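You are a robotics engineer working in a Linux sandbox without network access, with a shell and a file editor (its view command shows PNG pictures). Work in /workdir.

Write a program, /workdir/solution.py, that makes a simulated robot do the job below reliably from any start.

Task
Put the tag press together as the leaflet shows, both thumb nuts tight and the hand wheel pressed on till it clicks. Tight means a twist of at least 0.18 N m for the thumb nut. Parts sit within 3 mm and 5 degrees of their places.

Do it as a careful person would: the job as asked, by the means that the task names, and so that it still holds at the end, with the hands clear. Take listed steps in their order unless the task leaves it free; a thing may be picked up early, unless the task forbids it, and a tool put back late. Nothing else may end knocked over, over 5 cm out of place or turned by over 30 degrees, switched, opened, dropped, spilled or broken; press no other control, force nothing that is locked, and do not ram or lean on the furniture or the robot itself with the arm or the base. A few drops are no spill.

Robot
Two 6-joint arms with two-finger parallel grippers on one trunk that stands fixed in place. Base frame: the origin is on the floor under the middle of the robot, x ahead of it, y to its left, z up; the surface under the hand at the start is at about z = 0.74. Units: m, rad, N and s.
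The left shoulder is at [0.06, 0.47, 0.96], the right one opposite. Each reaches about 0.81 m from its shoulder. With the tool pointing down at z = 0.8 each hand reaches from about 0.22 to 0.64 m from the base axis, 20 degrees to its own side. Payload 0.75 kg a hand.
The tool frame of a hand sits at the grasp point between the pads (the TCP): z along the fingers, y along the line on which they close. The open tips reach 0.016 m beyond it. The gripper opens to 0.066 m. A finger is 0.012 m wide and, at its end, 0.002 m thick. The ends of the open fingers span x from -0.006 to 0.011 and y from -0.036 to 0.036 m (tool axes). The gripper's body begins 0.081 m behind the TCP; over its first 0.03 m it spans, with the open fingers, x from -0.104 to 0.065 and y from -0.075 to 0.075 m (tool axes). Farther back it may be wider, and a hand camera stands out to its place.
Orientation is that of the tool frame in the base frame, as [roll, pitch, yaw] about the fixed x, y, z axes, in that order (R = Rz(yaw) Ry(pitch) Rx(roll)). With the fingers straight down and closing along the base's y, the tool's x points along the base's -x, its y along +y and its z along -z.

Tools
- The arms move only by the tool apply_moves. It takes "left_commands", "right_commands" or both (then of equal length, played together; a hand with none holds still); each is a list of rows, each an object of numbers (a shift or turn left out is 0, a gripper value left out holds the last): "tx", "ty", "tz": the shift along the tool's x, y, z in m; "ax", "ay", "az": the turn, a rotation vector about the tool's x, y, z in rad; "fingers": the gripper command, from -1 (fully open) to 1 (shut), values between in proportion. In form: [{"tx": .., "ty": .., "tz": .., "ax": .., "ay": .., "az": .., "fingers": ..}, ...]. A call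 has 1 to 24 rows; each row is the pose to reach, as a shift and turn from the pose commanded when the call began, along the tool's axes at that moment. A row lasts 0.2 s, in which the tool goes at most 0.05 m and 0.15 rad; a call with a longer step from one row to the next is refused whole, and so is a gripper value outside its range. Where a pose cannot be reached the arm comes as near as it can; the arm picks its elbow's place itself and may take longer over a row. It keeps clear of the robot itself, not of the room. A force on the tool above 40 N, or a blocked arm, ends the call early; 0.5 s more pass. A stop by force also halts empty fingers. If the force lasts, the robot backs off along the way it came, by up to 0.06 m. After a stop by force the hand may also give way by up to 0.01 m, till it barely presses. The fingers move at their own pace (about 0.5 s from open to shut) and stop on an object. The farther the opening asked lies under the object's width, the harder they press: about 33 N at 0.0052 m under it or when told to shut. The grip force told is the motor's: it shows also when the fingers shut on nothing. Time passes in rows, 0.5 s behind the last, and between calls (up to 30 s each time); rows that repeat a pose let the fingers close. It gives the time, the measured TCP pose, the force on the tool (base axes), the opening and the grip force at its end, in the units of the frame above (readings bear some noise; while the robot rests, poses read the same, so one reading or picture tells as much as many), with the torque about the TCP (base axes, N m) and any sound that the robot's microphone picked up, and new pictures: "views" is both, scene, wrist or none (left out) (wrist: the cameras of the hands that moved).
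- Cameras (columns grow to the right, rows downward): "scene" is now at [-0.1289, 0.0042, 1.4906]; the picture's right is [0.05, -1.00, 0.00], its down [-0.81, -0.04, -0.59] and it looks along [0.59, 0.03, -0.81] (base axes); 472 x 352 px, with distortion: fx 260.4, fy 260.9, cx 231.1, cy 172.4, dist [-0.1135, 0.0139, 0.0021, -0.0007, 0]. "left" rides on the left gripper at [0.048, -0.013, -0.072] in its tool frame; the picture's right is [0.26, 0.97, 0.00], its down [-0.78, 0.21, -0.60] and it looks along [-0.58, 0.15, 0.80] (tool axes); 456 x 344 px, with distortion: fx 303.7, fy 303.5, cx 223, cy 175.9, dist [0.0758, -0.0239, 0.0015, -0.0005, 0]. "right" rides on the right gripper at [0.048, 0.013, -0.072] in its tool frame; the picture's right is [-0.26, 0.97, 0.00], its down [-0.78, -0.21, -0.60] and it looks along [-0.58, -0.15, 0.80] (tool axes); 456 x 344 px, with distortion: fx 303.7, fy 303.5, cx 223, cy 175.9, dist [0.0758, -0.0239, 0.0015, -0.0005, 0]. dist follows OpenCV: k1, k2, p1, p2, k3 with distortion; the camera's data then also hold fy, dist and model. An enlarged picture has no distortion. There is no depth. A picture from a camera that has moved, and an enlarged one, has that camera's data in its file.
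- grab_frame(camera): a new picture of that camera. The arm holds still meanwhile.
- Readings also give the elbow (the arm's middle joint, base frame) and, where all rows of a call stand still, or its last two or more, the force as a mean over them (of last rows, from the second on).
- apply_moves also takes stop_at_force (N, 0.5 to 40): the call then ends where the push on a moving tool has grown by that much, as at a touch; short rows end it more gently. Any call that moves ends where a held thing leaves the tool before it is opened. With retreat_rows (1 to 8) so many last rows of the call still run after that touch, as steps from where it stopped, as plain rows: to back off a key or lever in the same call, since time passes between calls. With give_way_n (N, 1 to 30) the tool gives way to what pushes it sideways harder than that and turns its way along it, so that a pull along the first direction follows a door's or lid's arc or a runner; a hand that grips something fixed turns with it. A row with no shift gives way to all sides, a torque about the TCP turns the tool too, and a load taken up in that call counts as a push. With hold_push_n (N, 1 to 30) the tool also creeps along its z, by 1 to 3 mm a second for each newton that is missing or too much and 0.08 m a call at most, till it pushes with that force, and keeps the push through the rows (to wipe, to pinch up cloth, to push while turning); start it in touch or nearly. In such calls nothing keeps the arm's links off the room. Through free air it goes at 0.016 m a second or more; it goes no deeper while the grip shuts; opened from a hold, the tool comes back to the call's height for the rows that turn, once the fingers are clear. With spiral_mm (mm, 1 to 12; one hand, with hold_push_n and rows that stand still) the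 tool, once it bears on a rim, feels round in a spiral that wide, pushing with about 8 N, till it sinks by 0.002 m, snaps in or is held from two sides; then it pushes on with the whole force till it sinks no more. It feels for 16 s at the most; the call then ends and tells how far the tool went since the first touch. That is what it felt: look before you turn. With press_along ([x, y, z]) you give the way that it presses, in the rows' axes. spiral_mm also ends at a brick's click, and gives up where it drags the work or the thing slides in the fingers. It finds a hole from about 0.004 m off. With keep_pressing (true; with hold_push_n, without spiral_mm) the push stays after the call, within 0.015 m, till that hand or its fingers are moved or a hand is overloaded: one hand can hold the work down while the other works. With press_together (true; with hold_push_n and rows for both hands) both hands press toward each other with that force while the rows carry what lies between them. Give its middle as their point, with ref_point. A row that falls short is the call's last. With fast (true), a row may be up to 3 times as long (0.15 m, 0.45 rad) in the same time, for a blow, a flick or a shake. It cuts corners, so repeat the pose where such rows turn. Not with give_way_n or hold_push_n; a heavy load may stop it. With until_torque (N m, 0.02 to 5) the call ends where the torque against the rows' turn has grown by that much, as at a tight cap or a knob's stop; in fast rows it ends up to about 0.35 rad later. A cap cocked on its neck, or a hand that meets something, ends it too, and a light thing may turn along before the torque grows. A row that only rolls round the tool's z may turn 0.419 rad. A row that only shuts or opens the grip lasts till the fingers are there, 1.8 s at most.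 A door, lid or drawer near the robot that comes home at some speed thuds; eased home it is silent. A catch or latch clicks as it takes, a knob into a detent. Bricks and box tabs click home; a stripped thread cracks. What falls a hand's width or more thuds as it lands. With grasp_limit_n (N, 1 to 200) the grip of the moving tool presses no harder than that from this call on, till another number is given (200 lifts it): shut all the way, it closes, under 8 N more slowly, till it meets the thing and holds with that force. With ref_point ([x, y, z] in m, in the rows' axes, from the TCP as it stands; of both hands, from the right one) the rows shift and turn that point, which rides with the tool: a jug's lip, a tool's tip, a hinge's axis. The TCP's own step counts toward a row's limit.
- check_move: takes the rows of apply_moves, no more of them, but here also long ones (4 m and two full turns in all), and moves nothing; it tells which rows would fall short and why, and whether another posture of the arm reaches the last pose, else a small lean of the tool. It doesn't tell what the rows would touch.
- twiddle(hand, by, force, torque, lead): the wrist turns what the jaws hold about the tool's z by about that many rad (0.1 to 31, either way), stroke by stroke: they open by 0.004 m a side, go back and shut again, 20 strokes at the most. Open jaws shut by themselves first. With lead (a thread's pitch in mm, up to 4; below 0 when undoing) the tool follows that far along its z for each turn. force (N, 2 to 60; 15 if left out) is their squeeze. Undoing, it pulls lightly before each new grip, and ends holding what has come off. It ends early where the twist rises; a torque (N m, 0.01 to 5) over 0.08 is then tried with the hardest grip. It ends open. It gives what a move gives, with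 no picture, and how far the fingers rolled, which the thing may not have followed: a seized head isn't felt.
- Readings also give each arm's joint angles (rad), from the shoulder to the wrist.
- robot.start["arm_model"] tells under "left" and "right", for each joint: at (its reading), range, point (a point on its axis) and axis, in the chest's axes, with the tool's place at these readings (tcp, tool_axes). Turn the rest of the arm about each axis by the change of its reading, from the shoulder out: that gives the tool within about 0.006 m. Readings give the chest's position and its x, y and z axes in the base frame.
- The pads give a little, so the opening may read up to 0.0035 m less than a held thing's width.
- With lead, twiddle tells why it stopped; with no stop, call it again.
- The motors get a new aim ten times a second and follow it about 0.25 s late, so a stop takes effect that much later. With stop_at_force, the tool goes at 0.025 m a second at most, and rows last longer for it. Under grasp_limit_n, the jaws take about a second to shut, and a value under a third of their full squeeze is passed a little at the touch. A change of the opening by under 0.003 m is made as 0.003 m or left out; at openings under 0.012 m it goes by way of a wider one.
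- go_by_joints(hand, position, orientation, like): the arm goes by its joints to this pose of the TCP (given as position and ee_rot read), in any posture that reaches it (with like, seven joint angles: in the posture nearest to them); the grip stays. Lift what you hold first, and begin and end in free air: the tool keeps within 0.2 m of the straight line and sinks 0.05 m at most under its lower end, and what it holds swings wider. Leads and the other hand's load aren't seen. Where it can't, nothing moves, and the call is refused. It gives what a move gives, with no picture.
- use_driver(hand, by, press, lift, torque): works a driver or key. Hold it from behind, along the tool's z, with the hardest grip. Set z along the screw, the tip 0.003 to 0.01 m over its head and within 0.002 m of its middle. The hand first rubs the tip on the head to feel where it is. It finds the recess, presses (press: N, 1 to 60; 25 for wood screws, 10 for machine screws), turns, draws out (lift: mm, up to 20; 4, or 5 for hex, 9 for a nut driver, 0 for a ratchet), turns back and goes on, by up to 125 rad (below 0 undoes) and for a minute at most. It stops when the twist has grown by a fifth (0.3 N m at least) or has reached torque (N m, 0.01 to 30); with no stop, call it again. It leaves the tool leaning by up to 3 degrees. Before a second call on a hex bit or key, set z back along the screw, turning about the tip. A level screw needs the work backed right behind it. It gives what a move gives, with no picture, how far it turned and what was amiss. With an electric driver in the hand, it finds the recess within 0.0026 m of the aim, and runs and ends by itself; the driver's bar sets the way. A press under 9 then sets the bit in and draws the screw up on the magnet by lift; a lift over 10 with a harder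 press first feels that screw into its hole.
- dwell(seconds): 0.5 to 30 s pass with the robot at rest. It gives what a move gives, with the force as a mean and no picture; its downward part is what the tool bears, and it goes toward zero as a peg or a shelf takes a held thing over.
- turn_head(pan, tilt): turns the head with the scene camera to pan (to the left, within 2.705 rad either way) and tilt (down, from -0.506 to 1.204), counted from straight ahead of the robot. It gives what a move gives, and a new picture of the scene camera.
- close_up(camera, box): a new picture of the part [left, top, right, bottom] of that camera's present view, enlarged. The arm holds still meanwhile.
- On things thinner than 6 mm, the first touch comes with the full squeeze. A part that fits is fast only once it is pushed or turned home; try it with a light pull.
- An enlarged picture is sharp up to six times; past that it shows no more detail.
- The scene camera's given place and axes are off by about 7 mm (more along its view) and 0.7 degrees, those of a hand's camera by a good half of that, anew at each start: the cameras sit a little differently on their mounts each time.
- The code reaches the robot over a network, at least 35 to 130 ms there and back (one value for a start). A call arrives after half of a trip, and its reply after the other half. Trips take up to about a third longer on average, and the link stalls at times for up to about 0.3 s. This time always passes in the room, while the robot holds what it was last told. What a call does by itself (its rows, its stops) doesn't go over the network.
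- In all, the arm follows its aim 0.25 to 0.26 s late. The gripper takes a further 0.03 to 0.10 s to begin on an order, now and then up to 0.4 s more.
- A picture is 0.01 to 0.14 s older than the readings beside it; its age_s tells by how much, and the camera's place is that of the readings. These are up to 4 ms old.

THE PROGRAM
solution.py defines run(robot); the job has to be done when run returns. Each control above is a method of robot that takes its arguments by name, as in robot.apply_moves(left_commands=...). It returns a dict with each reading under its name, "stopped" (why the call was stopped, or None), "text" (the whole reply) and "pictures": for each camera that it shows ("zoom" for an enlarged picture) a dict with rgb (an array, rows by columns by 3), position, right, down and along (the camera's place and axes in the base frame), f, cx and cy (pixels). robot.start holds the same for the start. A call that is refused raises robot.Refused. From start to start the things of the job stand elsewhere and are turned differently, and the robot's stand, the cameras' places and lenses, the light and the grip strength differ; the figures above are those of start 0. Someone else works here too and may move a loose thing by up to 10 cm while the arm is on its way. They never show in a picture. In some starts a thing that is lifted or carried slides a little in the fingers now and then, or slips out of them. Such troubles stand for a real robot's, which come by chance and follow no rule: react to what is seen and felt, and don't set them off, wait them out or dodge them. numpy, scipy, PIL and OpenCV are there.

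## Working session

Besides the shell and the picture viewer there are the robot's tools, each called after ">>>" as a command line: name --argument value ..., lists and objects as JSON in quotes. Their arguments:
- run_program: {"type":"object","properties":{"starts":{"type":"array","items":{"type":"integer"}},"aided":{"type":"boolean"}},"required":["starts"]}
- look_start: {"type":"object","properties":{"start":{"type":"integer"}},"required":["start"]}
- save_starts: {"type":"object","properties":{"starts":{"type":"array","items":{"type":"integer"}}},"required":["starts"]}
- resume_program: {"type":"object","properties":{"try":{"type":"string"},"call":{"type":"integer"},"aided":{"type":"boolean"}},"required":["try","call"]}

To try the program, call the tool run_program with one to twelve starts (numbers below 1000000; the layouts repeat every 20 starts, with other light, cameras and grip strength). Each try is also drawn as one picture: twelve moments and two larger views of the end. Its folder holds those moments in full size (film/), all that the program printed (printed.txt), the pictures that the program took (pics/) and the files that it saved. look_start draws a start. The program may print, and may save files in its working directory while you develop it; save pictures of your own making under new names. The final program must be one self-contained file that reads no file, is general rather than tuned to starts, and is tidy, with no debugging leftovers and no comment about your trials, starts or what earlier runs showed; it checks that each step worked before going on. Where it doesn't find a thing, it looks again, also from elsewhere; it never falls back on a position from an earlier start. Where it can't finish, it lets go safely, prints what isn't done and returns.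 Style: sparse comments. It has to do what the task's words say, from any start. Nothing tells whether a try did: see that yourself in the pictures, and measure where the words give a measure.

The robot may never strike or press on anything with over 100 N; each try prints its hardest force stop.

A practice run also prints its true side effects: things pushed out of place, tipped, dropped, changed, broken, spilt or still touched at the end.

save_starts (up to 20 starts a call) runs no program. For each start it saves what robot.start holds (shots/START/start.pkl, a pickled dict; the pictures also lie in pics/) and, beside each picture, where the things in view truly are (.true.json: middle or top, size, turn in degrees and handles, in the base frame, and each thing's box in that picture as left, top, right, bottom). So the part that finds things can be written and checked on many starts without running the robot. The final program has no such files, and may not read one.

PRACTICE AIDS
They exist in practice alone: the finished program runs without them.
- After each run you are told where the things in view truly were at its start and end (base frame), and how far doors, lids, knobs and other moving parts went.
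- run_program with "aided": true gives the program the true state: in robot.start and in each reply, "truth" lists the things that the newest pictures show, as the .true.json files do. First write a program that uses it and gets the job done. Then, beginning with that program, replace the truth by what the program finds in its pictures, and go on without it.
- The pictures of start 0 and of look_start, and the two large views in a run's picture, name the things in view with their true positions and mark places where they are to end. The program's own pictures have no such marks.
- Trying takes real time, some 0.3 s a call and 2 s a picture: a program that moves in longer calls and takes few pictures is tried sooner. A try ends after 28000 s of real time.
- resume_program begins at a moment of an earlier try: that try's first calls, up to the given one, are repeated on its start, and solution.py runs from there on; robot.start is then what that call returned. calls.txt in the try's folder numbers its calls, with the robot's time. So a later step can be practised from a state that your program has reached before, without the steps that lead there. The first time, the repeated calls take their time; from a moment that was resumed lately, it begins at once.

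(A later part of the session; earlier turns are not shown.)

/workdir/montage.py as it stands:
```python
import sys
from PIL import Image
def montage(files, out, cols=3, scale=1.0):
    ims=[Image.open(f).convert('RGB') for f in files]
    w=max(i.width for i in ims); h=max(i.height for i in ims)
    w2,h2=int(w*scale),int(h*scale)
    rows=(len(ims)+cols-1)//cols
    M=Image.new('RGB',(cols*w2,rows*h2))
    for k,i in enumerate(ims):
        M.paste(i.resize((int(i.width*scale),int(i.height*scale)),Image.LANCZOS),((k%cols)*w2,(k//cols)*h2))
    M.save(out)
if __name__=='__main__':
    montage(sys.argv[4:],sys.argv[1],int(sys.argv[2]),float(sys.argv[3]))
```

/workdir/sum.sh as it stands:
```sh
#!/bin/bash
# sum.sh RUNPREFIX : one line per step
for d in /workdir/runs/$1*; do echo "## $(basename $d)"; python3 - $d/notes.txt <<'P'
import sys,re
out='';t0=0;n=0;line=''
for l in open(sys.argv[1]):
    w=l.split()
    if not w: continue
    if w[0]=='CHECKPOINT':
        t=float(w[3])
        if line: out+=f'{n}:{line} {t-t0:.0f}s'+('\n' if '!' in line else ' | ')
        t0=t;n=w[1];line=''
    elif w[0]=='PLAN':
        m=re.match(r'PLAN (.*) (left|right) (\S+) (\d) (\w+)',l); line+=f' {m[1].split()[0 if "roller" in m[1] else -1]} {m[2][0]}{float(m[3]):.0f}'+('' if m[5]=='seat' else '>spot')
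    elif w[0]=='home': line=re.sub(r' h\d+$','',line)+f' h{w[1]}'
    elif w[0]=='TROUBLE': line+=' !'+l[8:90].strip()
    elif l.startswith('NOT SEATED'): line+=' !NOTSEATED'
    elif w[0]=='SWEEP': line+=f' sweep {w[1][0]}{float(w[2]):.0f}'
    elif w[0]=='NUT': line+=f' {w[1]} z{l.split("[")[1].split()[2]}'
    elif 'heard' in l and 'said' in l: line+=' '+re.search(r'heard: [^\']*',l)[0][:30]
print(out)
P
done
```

>>> run_program --starts '[40,43,56,62,47,46,57,45]'

```text
start 40: the program ran to its end; ended at 1492 s after 770 calls; force stops 0; side effects: none; picture: runs/048_start40/film.png
truly, at the start (base frame, m): forked bearing middle [0.394, 0.287, 0.772], turned 124.0 degrees; brass pressure block middle [0.433, -0.159, 0.755], turned 166.0 degrees; forked bearing middle [0.381, 0.34, 0.772], turned 156.0 degrees; brass pressure block middle [0.523, -0.019, 0.755], turned 99.0 degrees; black roller middle [0.465, 0.265, 0.76], turned 0.0 degrees; steel roller middle [0.525, 0.254, 0.76], turned 1.0 degrees; press bed plate middle [0.59, 0.272, 0.76], turned 0.0 degrees; press bridge middle [0.588, -0.07, 0.76], turned -90.0 degrees; thumb nut middle [0.449, -0.091, 0.754], turned -21.0 degrees; thumb nut middle [0.347, 0.158, 0.754], turned -158.0 degrees; hand wheel middle [0.533, -0.21, 0.757], turned 148.0 degrees; tag press frame middle [0.5, 0.09, 0.807], turned -90.0 degrees; tag press board middle [0.49, 0.09, 0.748], turned -90.0 degrees
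truly, at the end (base frame, m): forked bearing middle [0.498, 0.048, 0.796], turned -91.0 degrees; brass pressure block middle [0.499, 0.135, 0.835], turned -91.0 degrees; forked bearing middle [0.499, 0.135, 0.796], turned -91.0 degrees; brass pressure block middle [0.497, 0.048, 0.835], turned 89.0 degrees; black roller middle [0.499, 0.092, 0.785], turned 179.0 degrees; steel roller middle [0.498, 0.082, 0.821], turned -1.0 degrees; press bed plate middle [0.499, 0.092, 0.803], turned 89.0 degrees; press bridge middle [0.499, 0.092, 0.85], turned -91.0 degrees; thumb nut middle [0.517, 0.048, 0.862], turned -113.0 degrees; thumb nut middle [0.479, 0.135, 0.862], turned -91.0 degrees; hand wheel middle [0.497, 0.014, 0.821], turned 179.0 degrees
The press is assembled.

start 43: the program ran to its end; ended at 1522 s after 815 calls; force stops 0; side effects: none; picture: runs/048_start43/film.png
truly, at the start (base frame, m): forked bearing middle [0.395, 0.065, 0.772], turned -90.0 degrees; brass pressure block middle [0.539, -0.345, 0.754], turned 151.0 degrees; forked bearing middle [0.41, 0.157, 0.772], turned 152.0 degrees; brass pressure block middle [0.361, -0.329, 0.755], turned -117.0 degrees; black roller middle [0.465, 0.115, 0.76], turned 0.0 degrees; steel roller middle [0.525, 0.105, 0.76], turned 1.0 degrees; press bed plate middle [0.59, 0.122, 0.76], turned 0.0 degrees; press bridge middle [0.588, -0.22, 0.76], turned -90.0 degrees; thumb nut middle [0.401, -0.23, 0.754], turned 6.0 degrees; thumb nut middle [0.498, -0.231, 0.754], turned -153.0 degrees; hand wheel middle [0.445, -0.362, 0.757], turned 117.0 degrees; tag press frame middle [0.5, -0.06, 0.807], turned -90.0 degrees; tag press board middle [0.49, -0.06, 0.748], turned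 -90.0 degrees
truly, at the end (base frame, m): forked bearing middle [0.504, -0.105, 0.796], turned -88.0 degrees; brass pressure block middle [0.5, -0.018, 0.835], turned -88.0 degrees; forked bearing middle [0.5, -0.018, 0.796], turned 92.0 degrees; black roller middle [0.502, -0.061, 0.785], turned 2.0 degrees; steel roller middle [0.502, -0.071, 0.821], turned 2.0 degrees; press bed plate middle [0.502, -0.062, 0.803], turned 93.0 degrees; press bridge middle [0.503, -0.061, 0.85], turned -87.0 degrees; thumb nut middle [0.48, -0.02, 0.862], turned 72.0 degrees; thumb nut middle [0.524, -0.104, 0.862], turned -49.0 degrees; hand wheel middle [0.505, -0.139, 0.821], turned -178.0 degrees
Trying again: the bed plate slipped out of the fingers
The press is assembled.

start 56: the program ran to its end; ended at 1235 s after 583 calls; force stops 0; side effects: none; picture: runs/048_start56/film.png
truly, at the start (base frame, m): forked bearing middle [0.345, 0.065, 0.772], turned -90.0 degrees; brass pressure block middle [0.31, -0.009, 0.755], turned 13.0 degrees; forked bearing middle [0.34, 0.16, 0.772], turned -103.0 degrees; brass pressure block middle [0.382, -0.224, 0.755], turned -52.0 degrees; black roller middle [0.415, 0.115, 0.76], turned -1.0 degrees; steel roller middle [0.475, 0.104, 0.76], turned 1.0 degrees; press bed plate middle [0.54, 0.122, 0.76], turned 0.0 degrees; press bridge middle [0.538, -0.22, 0.76], turned -90.0 degrees; thumb nut middle [0.323, -0.128, 0.754], turned -84.0 degrees; thumb nut middle [0.287, -0.326, 0.751], turned 30.0 degrees; hand wheel middle [0.455, -0.256, 0.76], turned 158.0 degrees; tag press frame middle [0.45, -0.06, 0.807], turned -90.0 degrees; tag press board middle [0.44, -0.06, 0.748], turned -90.0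 degrees; tag press leaflet middle [0.733, -0.056, 0.873], turned -97.0 degrees
truly, at the end (base frame, m): forked bearing middle [0.449, -0.104, 0.796], turned -90.0 degrees; brass pressure block middle [0.45, -0.018, 0.835], turned -90.0 degrees; forked bearing middle [0.449, -0.018, 0.796], turned 90.0 degrees; black roller middle [0.45, -0.06, 0.785], turned 180.0 degrees; steel roller middle [0.449, -0.07, 0.821], turned 0.0 degrees; press bed plate middle [0.449, -0.061, 0.803], turned 90.0 degrees; press bridge middle [0.449, -0.061, 0.85], turned -90.0 degrees; thumb nut middle [0.469, -0.104, 0.862], turned -124.0 degrees; thumb nut middle [0.429, -0.018, 0.862], turned 152.0 degrees; hand wheel middle [0.449, -0.138, 0.821], turned 0.0 degrees; tea towel middle [0.643, 0.377, 0.762], its own corners [[0.779, 0.391, 0.741], [0.659, 0.439, 0.741], [0.516, 0.293, 0.741], [0.623, 0.43, 0.77]], 20% lying open
The press is assembled.

start 62: the program ran to its end; ended at 1325 s after 695 calls; force stops 0; side effects: none; picture: runs/048_start62/film.png
truly, at the start (base frame, m): forked bearing middle [0.356, 0.051, 0.772], turned 178.0 degrees; brass pressure block middle [0.305, -0.271, 0.755], turned 177.0 degrees; forked bearing middle [0.347, 0.176, 0.772], turned -148.0 degrees; brass pressure block middle [0.33, -0.224, 0.755], turned -72.0 degrees; black roller middle [0.415, 0.115, 0.76], turned 0.0 degrees; steel roller middle [0.475, 0.105, 0.76], turned 1.0 degrees; press bed plate middle [0.54, 0.122, 0.76], turned 0.0 degrees; press bridge middle [0.538, -0.22, 0.76], turned -90.0 degrees; thumb nut middle [0.316, -0.033, 0.754], turned 29.0 degrees; thumb nut middle [0.435, -0.237, 0.754], turned -8.0 degrees; hand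 wheel middle [0.347, -0.337, 0.76], turned 80.0 degrees; tag press frame middle [0.45, -0.06, 0.807], turned -90.0 degrees; tag press board middle [0.44, -0.06, 0.748], turned -90.0 degrees
truly, at the end (base frame, m): forked bearing middle [0.448, -0.102, 0.796], turned -91.0 degrees; brass pressure block middle [0.45, -0.015, 0.835], turned -91.0 degrees; forked bearing middle [0.45, -0.015, 0.796], turned 89.0 degrees; brass pressure block middle [0.448, -0.101, 0.835], turned 89.0 degrees; black roller middle [0.448, -0.058, 0.785], turned -1.0 degrees; steel roller middle [0.449, -0.068, 0.821], turned -1.0 degrees; press bed plate middle [0.449, -0.058, 0.803], turned 89.0 degrees; press bridge middle [0.449, -0.058, 0.85], turned -91.0 degrees; thumb nut middle [0.467, -0.102, 0.862], turned -4.0 degrees; thumb nut middle [0.43, -0.015, 0.862], turned 25.0 degrees; hand wheel middle [0.448, -0.136, 0.821], turned 179.0 degrees; tea towel middle [0.643, 0.377, 0.762], its own corners [[0.779, 0.391, 0.741], [0.659, 0.439, 0.741], [0.516, 0.293, 0.741], [0.623, 0.431, 0.77]], 20% lying open
The press is assembled.

start 47: the program ran to its end; ended at 1528 s after 806 calls; force stops 0; side effects: none; picture: runs/048_start47/film.png
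truly, at the start (base frame, m): forked bearing middle [0.383, 0.186, 0.772], turned -117.0 degrees; brass pressure block middle [0.527, -0.254, 0.752], turned 48.0 degrees; forked bearing middle [0.395, 0.225, 0.772], turned -90.0 degrees; brass pressure block middle [0.346, -0.019, 0.755], turned -89.0 degrees; black roller middle [0.465, 0.215, 0.76], turned 0.0 degrees; steel roller middle [0.525, 0.205, 0.76], turned 1.0 degrees; press bed plate middle [0.59, 0.222, 0.76], turned 0.0 degrees; press bridge middle [0.588, -0.12, 0.76], turned -90.0 degrees; thumb nut middle [0.37, 0.04, 0.754], turned 66.0 degrees; thumb nut middle [0.59, -0.21, 0.754], turned -89.0 degrees; hand wheel middle [0.446, -0.199, 0.76], turned 58.0 degrees; tag press frame middle [0.5, 0.04, 0.807], turned -90.0 degrees; tag press board middle [0.49, 0.04, 0.748], turned -90.0 degrees
truly, at the end (base frame, m): forked bearing middle [0.494, -0.005, 0.796], turned 87.0 degrees; brass pressure block middle [0.493, -0.005, 0.835], turned -93.0 degrees; forked bearing middle [0.498, 0.081, 0.796], turned -93.0 degrees; brass pressure block middle [0.498, 0.081, 0.835], turned -93.0 degrees; black roller middle [0.496, 0.038, 0.785], turned -3.0 degrees; steel roller middle [0.495, 0.029, 0.821], turned -3.0 degrees; press bed plate middle [0.496, 0.038, 0.803], turned 88.0 degrees; press bridge middle [0.495, 0.039, 0.85], turned -93.0 degrees; thumb nut middle [0.478, 0.082, 0.862], turned 42.0 degrees; thumb nut middle [0.513, -0.006, 0.862], turned -47.0 degrees; hand wheel middle [0.492, -0.039, 0.821], turned -3.0 degrees
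The press is assembled.

start 46: the program ran to its end; ended at 2212 s after 1184 calls; force stops 0; side effects: none; picture: runs/048_start46/film.png
truly, at the start (base frame, m): forked bearing middle [0.395, 0.115, 0.772], turned -90.0 degrees; brass pressure block middle [0.363, -0.023, 0.755], turned 87.0 degrees; forked bearing middle [0.382, 0.057, 0.772], turned 178.0 degrees; brass pressure block middle [0.368, -0.24, 0.755], turned -160.0 degrees; black roller middle [0.465, 0.165, 0.76], turned 0.0 degrees; steel roller middle [0.525, 0.154, 0.76], turned 1.0 degrees; press bed plate middle [0.59, 0.172, 0.76], turned 0.0 degrees; press bridge middle [0.588, -0.17, 0.76], turned -90.0 degrees; thumb nut middle [0.533, -0.281, 0.754], turned 18.0 degrees; thumb nut middle [0.459, -0.264, 0.754], turned 28.0 degrees; hand wheel middle [0.506, -0.194, 0.76], turned -16.0 degrees; tag press frame middle [0.5, -0.01, 0.807], turned -90.0 degrees; tag press board middle [0.49, -0.01, 0.748], turned -90.0 degrees
truly, at the end (base frame, m): forked bearing middle [0.511, 0.022, 0.796], turned -95.0 degrees; brass pressure block middle [0.51, 0.023, 0.835], turned 85.0 degrees; forked bearing middle [0.503, -0.064, 0.796], turned 85.0 degrees; brass pressure block middle [0.503, -0.063, 0.835], turned 85.0 degrees; black roller middle [0.507, -0.02, 0.785], turned 175.0 degrees; steel roller middle [0.506, -0.03, 0.821], turned -5.0 degrees; press bed plate middle [0.507, -0.02, 0.803], turned 85.0 degrees; press bridge middle [0.506, -0.021, 0.85], turned -95.0 degrees; thumb nut middle [0.491, 0.024, 0.862], turned -30.0 degrees; thumb nut middle [0.523, -0.065, 0.862], turned 170.0 degrees; hand wheel middle [0.5, -0.097, 0.821], turned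 175.0 degrees
Trying again: the brass block does not go in
The press is assembled.

start 57: the program ran to its end; ended at 1814 s after 944 calls; force stops 0; side effects: none; picture: runs/048_start57/film.png
truly, at the start (base frame, m): forked bearing middle [0.402, 0.039, 0.772], turned 81.0 degrees; brass pressure block middle [0.375, -0.063, 0.755], turned 110.0 degrees; forked bearing middle [0.407, 0.111, 0.772], turned 96.0 degrees; brass pressure block middle [0.402, -0.296, 0.755], turned 26.0 degrees; black roller middle [0.465, 0.115, 0.76], turned 0.0 degrees; steel roller middle [0.525, 0.105, 0.76], turned 1.0 degrees; press bed plate middle [0.59, 0.122, 0.76], turned 0.0 degrees; press bridge middle [0.588, -0.22, 0.76], turned -90.0 degrees; thumb nut middle [0.465, -0.243, 0.754], turned -8.0 degrees; thumb nut middle [0.336, -0.211, 0.751], turned 92.0 degrees; hand wheel middle [0.519, -0.337, 0.76], turned -49.0 degrees; tag press frame middle [0.5, -0.06, 0.807], turned -90.0 degrees; tag press board middle [0.49, -0.06, 0.748], turned -90.0 degrees
truly, at the end (base frame, m): forked bearing middle [0.498, -0.107, 0.796], turned 92.0 degrees; brass pressure block middle [0.496, -0.02, 0.835], turned 91.0 degrees; forked bearing middle [0.496, -0.02, 0.796], turned 91.0 degrees; black roller middle [0.497, -0.063, 0.785], turned 1.0 degrees; steel roller middle [0.497, -0.073, 0.821], turned -179.0 degrees; press bed plate middle [0.494, -0.063, 0.803], turned 91.0 degrees; press bridge middle [0.496, -0.064, 0.85], turned -89.0 degrees; thumb nut middle [0.518, -0.106, 0.862], turned -40.0 degrees; thumb nut middle [0.476, -0.021, 0.862], turned -149.0 degrees; hand wheel middle [0.498, -0.141, 0.821], turned -179.0 degrees
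Trying again: the bed plate has moved
Trying again: the bed plate has moved
Trying again: the bed plate has slid in the fingers
Trying again: the bed plate slipped out of the fingers
The press is assembled.

start 45: the program ran to its end; ended at 1375 s after 686 calls; force stops 0; side effects: none; picture: runs/048_start45/film.png
truly, at the start (base frame, m): forked bearing middle [0.295, 0.165, 0.772], turned -90.0 degrees; brass pressure block middle [0.283, -0.211, 0.755], turned -2.0 degrees; forked bearing middle [0.295, 0.225, 0.772], turned -90.0 degrees; brass pressure block middle [0.328, -0.097, 0.755], turned 156.0 degrees; black roller middle [0.365, 0.215, 0.76], turned 0.0 degrees; steel roller middle [0.425, 0.204, 0.76], turned 1.0 degrees; press bed plate middle [0.49, 0.222, 0.76], turned 0.0 degrees; press bridge middle [0.488, -0.12, 0.76], turned -90.0 degrees; thumb nut middle [0.266, 0.039, 0.754], turned 17.0 degrees; thumb nut middle [0.375, -0.11, 0.754], turned 21.0 degrees; hand wheel middle [0.388, -0.201, 0.76], turned 91.0 degrees; tag press frame middle [0.4, 0.04, 0.807], turned -90.0 degrees; tag press board middle [0.39, 0.04, 0.748], turned -90.0 degrees; tag press leaflet middle [0.671, 0.042, 0.873], turned -93.0 degrees; tea towel middle [0.593, 0.477, 0.762], its own corners [[0.729, 0.491, 0.741], [0.609, 0.539, 0.741], [0.466, 0.393, 0.741], [0.573, 0.53, 0.77]], 20% lying open
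truly, at the end (base frame, m): forked bearing middle [0.39, 0.102, 0.796], turned -80.0 degrees; forked bearing middle [0.405, 0.018, 0.796], turned 100.0 degrees; brass pressure block middle [0.39, 0.102, 0.835], turned -80.0 degrees; black roller middle [0.398, 0.06, 0.785], turned -170.0 degrees; steel roller middle [0.399, 0.05, 0.821], turned 28.0 degrees; press bed plate middle [0.398, 0.06, 0.803], turned -80.0 degrees; press bridge middle [0.397, 0.059, 0.85], turned 100.0 degrees; thumb nut middle [0.37, 0.099, 0.862], turned -33.0 degrees; thumb nut middle [0.424, 0.021, 0.862], turned -121.0 degrees; hand wheel middle [0.411, -0.016, 0.821], turned 10.0 degrees; tea towel middle [0.593, 0.477, 0.762], its own corners [[0.729, 0.491, 0.741], [0.609, 0.539, 0.741], [0.466, 0.393, 0.741], [0.573, 0.53, 0.77]], 20% lying open; tag press frame middle [0.397, 0.06, 0.807], turned -80.0 degrees
Trying again: the bridge slipped out of the fingers
Trying again: the bridge slipped out of the fingers
Trying again: the hand has left the thumb nut
The press is assembled.
```

```bash
cd /workdir; ./sum.sh 048; for d in runs/048*; do grep -h '  press' $d/notes.txt | tail -1 | cut -c1-150; done
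```

```text
## 048_start40
9: bearing l3 h1 103s | 57: bearing l3 h1 62s | 96: black l4 h1 68s | 132: plate l8 h2 67s | 169: steel l3 h6 99s | 228: block r7>spot 76s | 260: block l4 h1 58s | 290: block r11>spot block r12>spot 62s | 319: block l5 h1 60s | 352: bridge r10 h1 51s | 383: nut l3 h3 58s | 420: sweep l300 True z114.71 180s | 482: nut r4 h1 44s | 510: sweep l120 True z115.23 363s | 697: wheel r3 h5 heard: snap 112s | 
## 048_start43
9: bearing l4 h2 117s | 63: bearing r4 h1 91s | 113: black l6>spot 55s | 135: black r4 h1 61s | 171: plate l12 !the bed plate slipped out of the fingers 28s
190: plate l14 h1 67s | 223: steel l7 h1 59s | 257: block r4 h2 72s | 296: block r5 h1 58s | 331: bridge r6 h1 54s | 361: nut r3 h3 68s | 402: sweep r150 True z114.92 299s | 559: nut r3 h1 40s | 587: sweep r120 True z115.1 359s | 768: wheel r3 h1 heard: snap 65s | 
## 048_start45
9: bearing l3 h1 104s | 58: bearing l3 h1 62s | 96: black l5 h1 79s | 133: plate l8 h1 57s | 165: steel l3 h6 78s | 216: block r5 h1 82s | 260: block l6 h1 71s | 299: bridge r6 !the bridge slipped out of the fingers 36s
318: bridge r6 !the bridge slipped out of the fingers 39s
338: bridge r7 h3 72s | 375: nut l3 h5 84s | 426: sweep l300 !the hand has left the thumb nut 198s
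495: sweep l270 True z115.98 22s | 509: nut r3 h1 49s | 540: sweep l300 True z115.03 198s | 613: wheel r2 h5 heard: snap 114s | 
## 048_start46
9: bearing l3 h1 103s | 60: bearing r3 h1 92s | 111: black l7 h1 69s | 147: plate l10 plate l11 h2 69s | 187: steel l4 h4 80s | 230: block r5 h4 84s | 274: block l5 !the brass block does not go in 427s
489: block l5 h1 51s | 521: bridge r8 h1 49s | 550: nut r3 h1 45s | 579: sweep r120 True z114.48 350s | 747: nut r4 h17 200s | 855: sweep l90 True z115.17 449s | 1109: wheel r2 h6 heard: snap 116s | 
## 048_start47
13: bearing l3 h1 125s | 60: bearing l6 h1 80s | 103: black l3 h1 62s | 139: plate l8 h2 66s | 176: steel l4 h4 72s | 218: block l4 h1 60s | 252: block r5 h1 94s | 300: bridge r9 h1 52s | 331: nut l3 h1 44s | 360: sweep l300 True z114.88 192s | 439: nut r4 h12 166s | 531: sweep l90 True z116.29 414s | 754: wheel r3 h1 heard: snap 74s | 
## 048_start56
9: bearing r3 h1 101s | 57: bearing l4 h1 96s | 109: black l7>spot 64s | 130: black r4 h1 73s | 169: plate l10 plate l13 h1 70s | 208: steel l4 h2 71s | 246: block r4 h1 55s | 277: block r5 h1 61s | 311: bridge r5 h1 61s | 341: nut r2 h1 42s | 370: sweep r300 True z115.66 191s | 429: nut r3 h1 41s | 457: sweep r300 True z115.14 185s | 524: wheel r2 h2 heard: snap 94s | 
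## 048_start57
9: bearing r4 h1 103s | 57: bearing l4 h8 161s | 145: black l6>spot 49s | 167: black r4 h1 58s | 202: plate l12 h2 !NOTSEATED 67s
240: plate r5 plate r21 !the bed plate has moved 46s
261: plate l27>spot plate r16 !the bed plate has moved 60s
284: plate l26>spot plate r29>spot !the bed plate has slid in the fingers 128s
347: plate r6 !the bed plate slipped out of the fingers 37s
365: plate r7 h2 !NOTSEATED 66s
401: plate r12 12s | 405: steel l7 42s | 425: steel r3 h7 97s | 486: block r4 h1 50s | 516: block r5 h1 51s | 549: bridge r6 h3 71s | 587: nut r3 h3 62s | 626: sweep r300 True z115.29 182s | 687: nut r11 nut r4 h1 49s | 719: sweep r120 True z114.71 316s | 893: wheel r3 h1 heard: snap 76s | 
## 048_start62
9: bearing r3 h1 103s | 57: bearing l4 h1 91s | 109: black l6>spot 67s | 132: black r3 h1 62s | 169: plate l10 h2 67s | 206: steel l4 h5 89s | 255: block r4 h1 57s | 287: block r5 h5 91s | 339: bridge r5 h1 60s | 371: nut r2 h2 53s | 406: sweep r300 True z115.1 172s | 467: nut r3 h1 39s | 495: sweep r180 True z115.2 265s | 639: wheel r3 h2 heard: snap 79s | 
  press [ 0. 16.  0.] [-0.96  2.92  2.35  0.73  0.34 -0.35] [ -4.72 -18.35  -1.57] [0.62 0.11 1.86] [2.85, 9.91, -1.9]
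  press [ 0. 12.  0.] [-0.51  2.05  0.7   0.55 -0.08 -0.  ] [ -1.67 -12.7   -1.6 ] [1.42 0.01 1.96] [-2.51, 9.64, -1.17]
  press [ 0. 16.  0.] [ 0.47  2.18  0.49 -0.18 -0.15  0.17] [  3.36 -15.67  -1.27] [ 2.07 -0.16  3.  ] [-2.48, 12.89, -1.18]
  press [ 0. 12.  0.] [-0.58  1.84  1.28 -0.54 -0.24 -0.29] [ -7.73 -14.28   3.13] [-0.08 -0.22  1.62] [-0.96, 9.21, -0.78]
  press [ 0. 16.  0.] [-0.83  2.02  0.51 -0.13 -0.11 -0.21] [ -8.18 -19.69   2.29] [1.42 0.27 2.94] [3.74, 9.44, -2.09]
  press [ 0. 16.  0.] [ 0.41  2.07  0.36 -0.69 -0.22  0.76] [  3.62 -16.44  -2.09] [2.6  0.29 2.19] [4.94, 7.89, -2.92]
  press [ 0. 12.  0.] [ 0.94  1.74  1.03 -0.56 -0.33 -0.06] [ -3.88 -13.56   2.32] [1.25 0.01 2.46] [-4.14, 11.97, -1.09]
  press [ 0. 16.  0.] [ 0.75  1.93  0.48  0.44 -0.61  0.39] [  2.14 -16.25  -4.61] [2.51 0.03 3.66] [1.98, 10.66, -2.94]
```

```bash
cd /workdir; awk '/CHECKPOINT 202/,/CHECKPOINT 240/' runs/048_start57/notes.txt | grep -v '^travel\|feed' | cut -c1-170 | tail -22; echo ....; awk '/CHECKPOINT 365/,/CHECKPOINT 425/' runs/048_start57/notes.txt | grep -v '^travel\|feed\|survey' | cut -c1-170 | tail -32
```

```text
  lying 0.71 0.75 [ 0.03 -0.08  0.6  -0.33 -1.43  0.06]
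  [s068_locate] 0.71 155 [ 0.2 19.   0.1  0.  -0.4 -0.3]
  lying 0.66 0.68 [-0.1   0.05 -0.82  0.81  1.7  -0.3 ]
  [s069_locate] 0.66 129 [-0.1  3.3  1.3 -0.5  0.1 -0.1]
  approach [ 0.37 -2.27 -2.18  0.64 -0.11  0.06] [1.64 0.22 2.77]
GRASP bed plate miss [ 0.37 -2.27 -2.18  0.64 -0.11  0.06] after [ 0.5  -2.11 -1.51  0.63  0.22 -0.09] width 57.00 58 32.40
  [s070_hold] 0.68 0.68 107 [ 1.7  1.  -0.2 -0.5  3.2  0.2]
sight_near 197.50 [ 3.35 -0.02 -3.71  0.    0.    0.  ]
  [s071_sight] 0.62 176 [-1.6  0.3  0.5  0.1  0.  -0.1]
  [s072_hold] 0.26 0.63 110 [-3.7 -0.1 -2.2 -0.  -1.9  0.1]
  [s073_sight] 0.63 123 [ 0.2  0.2 -0.1  0.1 -0.   0.1]
  [s074_hold] 0.32 0.62 83 [-3.4  0.  -4.4 -0.1  1.   0.4]
  [s075_sight] 0.69 157 [-0.1  0.3  0.2 -0.1 -0.   0. ]
  home 1 0.45 [-4.53  1.05] aimed [0. 0.]
  [s076_hold] 0.60 0.64 82 [ 0.1  0.1 -1.3 -0.2  0.3  0.1]
  [s077_sight] 0.61 192 [-0.2 -0.3 -0.  -0.1  0.3  0. ]
  home 2 -0.13 [-0.8  -0.91] aimed [0. 0.]
  [s078_sight] 0.63 580 [-0.2  0.  -0.   0.1 -0.  -0.1]
  [s079_inspect] 0.41 0.51 215 [-1.4  0.5 35.5  1.   0.3  0.5]
  [s080_inspect] 0.41 0.51 215 [-1.4  0.5 35.5  1.   0.3  0.5]
NOT SEATED
CHECKPOINT 240 t 447.60 cpu 76.64 11:54:31
....
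  [s126_sight] 0.58 173 [-0.1 -0.5 -0.3 -0.   0.1 -0.1]
  [s127_hold] 0.68 0.68 233 [ 0.1 -0.1  0.2 -0.2  0.2  0. ]
  [s128_sight] 0.53 419 [-0.   0.  -0.1 -0.1 -0.2 -0.2]
  home 1 -0.91 [ 1.43 -0.08] aimed [0. 0.]
  [s129_hold] 0.68 0.68 233 [ 0.   0.   0.  -0.1  0.  -0. ]
  [s130_sight] 0.53 424 [ 0.2 -0.4  0.4 -0.  -0.3 -0.1]
  home 2 -0.19 [-1.19  0.02] aimed [0. 0.]
  [s131_sight] 0.58 685 [ 0.   0.1 -0.  -0.   0.1  0.1]
  [s132_inspect] 0.70 0.43 327 [-2.9  0.4 -0.1  0.3  0.  -0.1]
  [s133_inspect] 0.70 0.43 327 [-2.9  0.4 -0.1  0.3  0.  -0.1]
NOT SEATED
CHECKPOINT 401 t 786.40 cpu 176.91 12:00:47
===== a bed plate is not in its place
PLAN bed plate right 11.65 1 seat [ 0.  0. 57.] grip [-38.61   0.    13.71   0.   135.     0.  ] tool [-41.48   0.38  70.59   0.28 135.04   0.27]
track 0.33 1257 [ 0.76 -0.19 -0.    0.   -0.    0.13]
  [s134_sight] 0.58 468 [-0.3  0.6 -0.4  0.2  0.2  0. ]
  locate 0.74 188 other 0.75 191 True
  [s135_locate] 0.75 191 [ 2.2 -0.2 -0.9  0.1  0.2 -0.2]
CHECKPOINT 405 t 798.00 cpu 185.33 12:01:02
===== a steel roller is not in its place
PLAN steel roller left 7.26 1 seat [ 0.  0. 75.] grip [   0.    -13.04    7.39  107.28 -107.28   33.83] tool [  30.6   164.36   20.71  109.88 -107.85   32.4 ]
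track 0.56 1575 [-0.22 -0.05  0.   -0.   -0.    0.03]
  locate 0.50 195 other 0.50 193 True
  lying 0.50 0.50 [ 0.01  0.02  0.1  -0.06  1.17 -0.  ]
  [s136_locate] 0.50 194 [ 0.9 -0.7 -1.  -2.2  0.1 -2.2]
  lying 0.54 0.54 [ 0.02  0.02  0.14 -0.15  0.07  0.02]
  [s137_locate] 0.54 196 [-0.4  0.1  0.1 -0.   0.  -0.1]
  approach [-0.28 -0.44 -1.61 -0.06  0.2  -0.29] [-9.05  5.62  3.18]
GRASP steel roller miss [-0.28 -0.44 -1.61 -0.06  0.2  -0.29] after [-0.1  -0.56 -1.53 -0.12  0.33 -0.1 ] width 27.60 28 32.90
  [s138_hold] 0.45 0.45 164 [-0.1  0.3 -0.3  0.1  0.7 -0.2]
  [s139_hold] 0.53 0.53 163 [ 0.   0.   0.1 -0.1  0.2  0.1]
CHECKPOINT 425 t 840.30 cpu 197.27 12:01:43
```

```bash
cd /workdir && python3 montage.py tmp/m.jpg 2 0.9 runs/048_start57/s076* runs/048_start57/s078* runs/048_start57/s079* runs/048_start57/s080* runs/048_start57/s132* runs/048_start57/s133*; grep -v '^travel\|feed\|survey' runs/048_start57/notes.txt | awk '/CHECKPOINT 240/,/CHECKPOINT 365/' | grep -v sight | cut -c1-160 | head -50
```

```text
CHECKPOINT 240 t 447.60 cpu 76.64 11:54:31
===== a bed plate is not in its place
PLAN bed plate right 5.25 1 seat [ 0.  0. 57.] grip [-52.1   0.   14.    0.  180.    0. ] tool [ -53.42   -0.15  106.73    0.74 -179.72   -1.51]
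track 0.53 1295 [ 0.37  0.03 -0.    0.   -0.   -0.02]
  locate 0.53 185 other 0.61 183 True
  [s082_locate] 0.61 183 [ -2.7  -1.2 -35.6   3.9  -0.5  -0.1]
PLAN bed plate right 21.00 1 seat [ 0.  0. 57.] grip [-43.38   0.     7.49 155.88   0.    90.  ] tool [ -47.51   -1.64   64.15 -151.82    3.21  -88.11]
track 0.37 1327 [ 0.41  0.03 -0.    0.    0.   -0.1 ]
  locate 0.52 225 other 0.61 189 True
  [s084_locate] 0.61 189 [17.6  0.1 -1.1 -4.6  0.4 -0.1]
  [s086_locate] 0.51 124 [12.3 -0.7  0.7  0.1  1.8  0.4]
TROUBLE the bed plate has moved 
track 0.58 1374 [ 0.23 -0.01  0.    0.    0.   -0.05]
CHECKPOINT 261 t 493.90 cpu 101.09 11:55:35
===== a bed plate is not in its place
PLAN bed plate left 26.62 2 spot [-122.  160.    4.] grip [-74.71   0.     9.61 166.3    0.    68.88] tool [-41.66  -0.81  65.91 166.22   0.52  68.7 ]
track 0.13 1230 [30.75 -6.86 -0.   -0.    0.    0.27]
  locate 0.69 153 other 0.69 171 True
  [s091_locate] 0.69 171 [-36.1  -0.1  -0.8  -1.1   0.5  -0.1]
PLAN bed plate right 16.22 1 seat [ 0.  0. 57.] grip [-40.48   0.    12.51   0.   120.     0.  ] tool [-43.42  -0.45  68.38  -0.99 120.62  -1.34]
track 0.47 1349 [ 0.08 -0.01 -0.    0.    0.   -0.11]
  locate 0.50 112 other 0.00 0 True
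  [s093_locate] 0.50 112 [ 7.2  0.2  2.1  1.3 -1.7  0.1]
  [s095_locate] 0.56 197 [-8.9 -0.1 -2.  -0.7  0.9  0.2]
TROUBLE the bed plate has moved 
track 0.56 1336 [0.29 0.01 0.   0.   0.   0.03]
CHECKPOINT 284 t 554.40 cpu 125.41 11:56:40
===== a bed plate is not in its place
PLAN bed plate left 26.47 2 spot [-122.  160.    4.] grip [-74.71   0.     9.61 166.3    0.    68.88] tool [-41.66  -0.81  65.91 166.2    0.53  68.7 ]
track 0.13 1322 [32.38 -4.11 -0.   -0.    0.   -1.45]
  locate 0.71 154 other 0.65 171 True
  [s100_locate] 0.71 154 [-0.1  0.1 -0.4  0.3 -1.5  0.2]
PLAN bed plate right 29.01 2 spot [-122.  160.    4.] grip [-73.96   0.    10.89 171.67   0.    54.13] tool [ -41.32   -1.02   64.83 -170.81   -0.62  -56.19]
track 0.34 1419 [-3.68 -0.    0.   -0.    0.   -0.22]
  locate 0.80 144 other 0.70 71 True
  [s102_locate] 0.80 144 [-0.4  0.3 -1.  -0.9  1.9  0.1]
  [s104_locate] 0.74 97 [ 0.3 -1.   4.2 -2.4 -2.8 -0.9]
  approach [-1.99 -3.09 -2.75  0.07  0.15 -0.23] [-6.65 -7.31  2.48]
  approach [-2.54 -1.71 -1.99  0.3  -0.25 -0.51] [-6.03 -6.99  3.28]
  approach [-2.75 -1.64 -1.92  0.4  -0.14 -0.3 ] [-6.1  -6.5   3.13]
GRASP bed plate miss [-2.75 -1.64 -1.92  0.4  -0.14 -0.3 ] after [-3.32 -3.93 -2.54  0.73 -0.13 -0.21] width 57.40 58 33.00
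  [s105_hold] 0.32 0.39 87 [ 6.7  0.4 -5.7 -0.1  8.2  0. ]
  [s107_hold] 0.36 0.60 87 [-2.6  1.8  1.3 -1.  -1.3  1.3]
  [s109_hold] 0.89 0.91 86 [ 2.  -0.9 -2.6  0.6 -0.  -0.3]
TROUBLE the bed plate has slid in the fingers 
  [s111_hold] 0.83 0.83 86 [ 0.2  0.1 -0.1 -0.   0.3  0. ]
  [s112_hold] 0.80 0.80 86 [-0.1 -0.1  0.3 -0.   0.   0. ]
track 0.57 1580 [-1.6  -2.79  0.    0.    0.    1.09]
CHECKPOINT 347 t 682.90 cpu 153.32 11:59:10
===== a bed plate is not in its place
```

View /workdir/tmp/m.jpg

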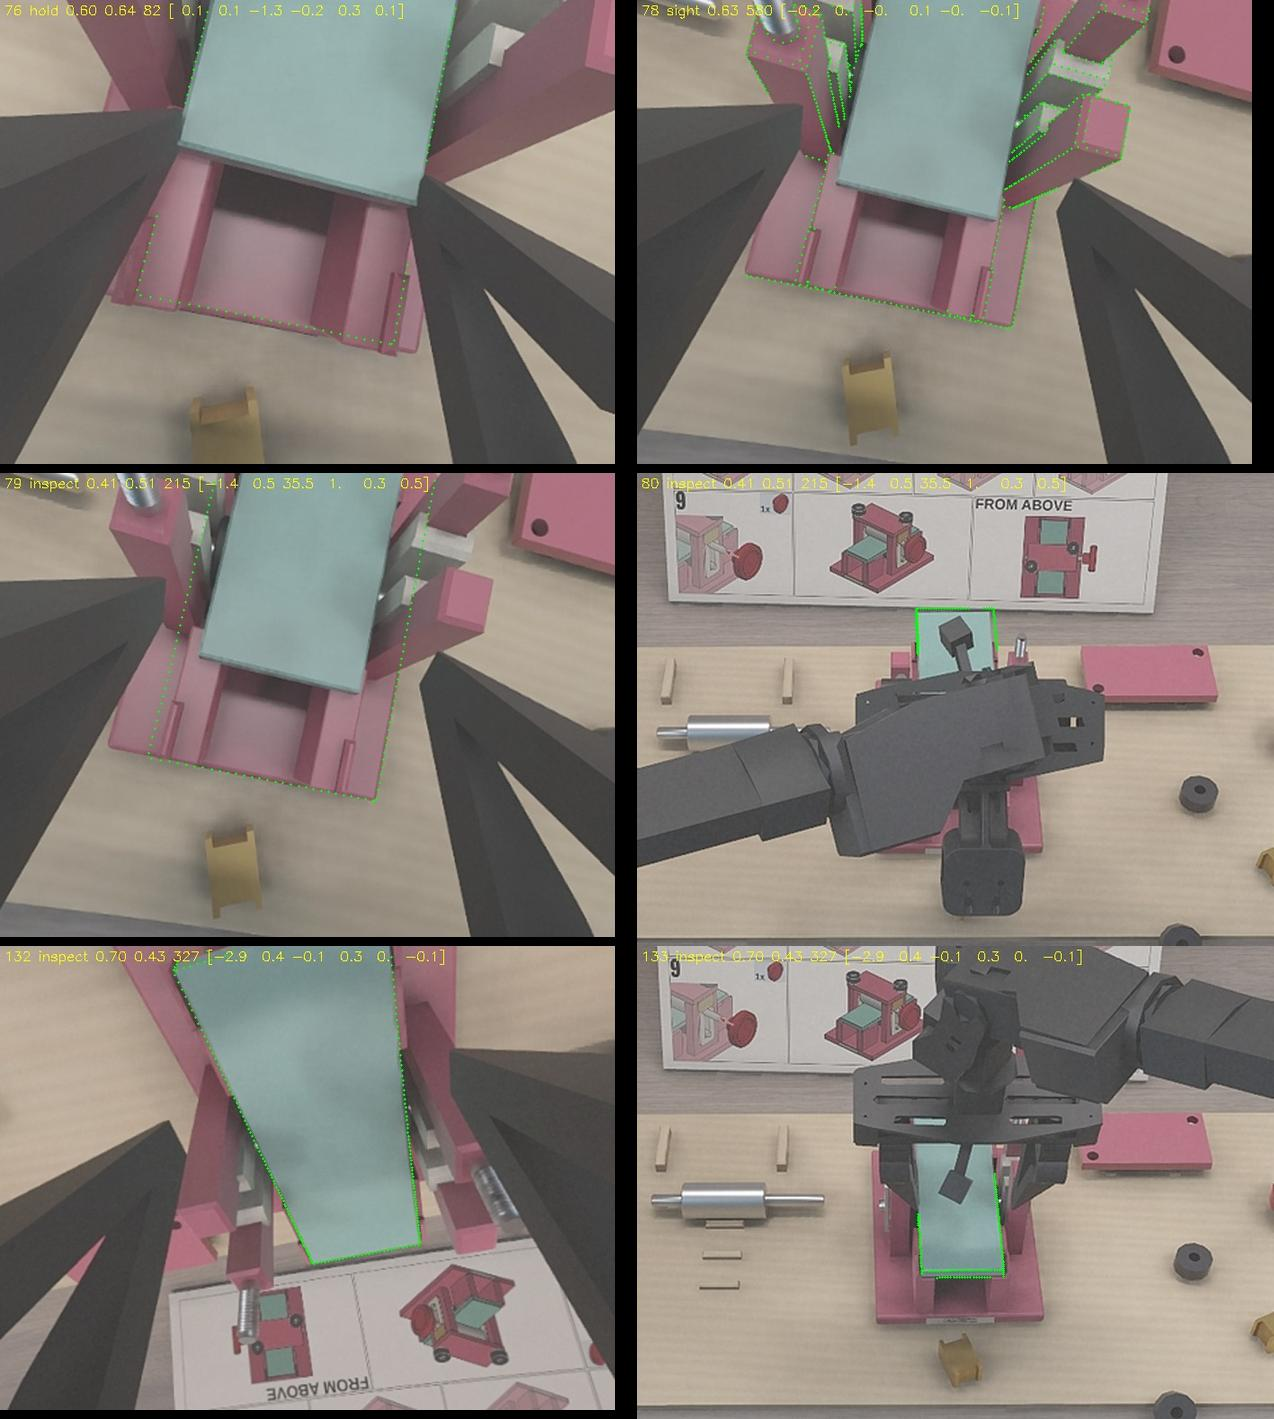

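```bash
cd /workdir && python3 montage.py tmp/m.jpg 3 0.7 runs/048_start57/s068* runs/048_start57/s069* runs/048_start57/s070* runs/048_start57/s072* runs/048_start57/s074* runs/048_start57/s135*; ls runs/048_start57/r06* runs/048_start57/r07*; cat devlib.py | head -60
```

```text
runs/048_start57/r060_hold.pkl
runs/048_start57/r062_hold.pkl
runs/048_start57/r063_hold.pkl
runs/048_start57/r068_locate.pkl
runs/048_start57/r069_locate.pkl
runs/048_start57/r070_hold.pkl
runs/048_start57/r072_hold.pkl
runs/048_start57/r074_hold.pkl
runs/048_start57/r076_hold.pkl
import glob,pickle,sys,json
for f in sorted(glob.glob('/workdir/src/[a-y]_*.py')):
    exec(compile(open(f).read(),f,'exec'),globals())
np.set_printoptions(precision=2,suppress=True,linewidth=200)
def draw(view,items,s=2,gain=1.0):
    im=cv2.resize(np.clip(view.rgb*gain,0,255).astype(np.uint8),None,fx=s,fy=s,interpolation=cv2.INTER_CUBIC)
    cols=[(0,255,0),(0,255,255),(255,255,0),(255,128,0),(255,255,255),(0,128,255)]
    for k,it in enumerate(items):
        P,uv,n=view.outline(it[0],it[1],it[2] if len(it)>2 else ())
        for q in uv: cv2.circle(im,(int(round((q[0]+.5)*s-.5)),int(round((q[1]+.5)*s-.5))),1 if s>1.6 else 0,cols[k%6],-1)
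    return im
def tile(ims,cols,out='tmp/a.png'):
    h=max(i.shape[0] for i in ims); w=max(i.shape[1] for i in ims)
    M=np.zeros((h*((len(ims)+cols-1)//cols),w*cols,3),np.uint8)
    for k,i in enumerate(ims): M[k//cols*h:][:i.shape[0],k%cols*w:][:,:i.shape[1]]=i
    cv2.imwrite(out,M[:,:,::-1])
def plot(series,w=600,h=220,title='',lines=True):
    im=np.full((h,w,3),255,np.uint8)
    X=np.concatenate([np.asarray(s[0],float) for s in series]); Y=np.concatenate([np.asarray(s[1],float) for s in series])
    x0,x1,y0,y1=X.min(),X.max()+1e-9,Y.min(),Y.max()+1e-9
    P=lambda x,y:(int(45+(x-x0)/(x1-x0)*(w-55)),int(h-18-(y-y0)/(y1-y0)*(h-30)))
    for y in np.linspace(y0,y1,5): cv2.line(im,P(x0,y),P(x1,y),(225,225,225)); cv2.putText(im,f'{y:.2f}',(0,P(x0,y)[1]+4),0,0.35,(0,0,0))
    for x in np.linspace(x0,x1,5): cv2.line(im,P(x,y0),P(x,y1),(225,225,225)); cv2.putText(im,f'{x:.2f}',(P(x,y0)[0]-18,h-4),0,0.35,(0,0,0))
    for k,s in enumerate(series):
        c=[(0,0,220),(220,0,0),(0,150,0),(200,120,0),(150,0,150),(0,150,150)][k%6]; pts=[P(a,b) for a,b in zip(s[0],s[1])]
        if lines and (len(s)<3): cv2.polylines(im,[np.array(pts)],False,c)
        for p in pts: cv2.circle(im,p,2,c,-1)
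    cv2.putText(im,title,(50,12),0,0.45,(0,0,0)); return im
def lastrun(): return sorted(glob.glob('/workdir/runs/*'))[-1]
def load(run,n,start=None):
    d=glob.glob(f'/workdir/runs/{run}*')[0]
    class R: pass
    return restore(R,open(f'{d}/ckpt_{n}.pkl','rb').read())
def loadrec(path):
    class R: n=0; t=0
    job,more=restore(R,open(path,'rb').read()); return (job,View(more[0]))+tuple(more[1:])
```

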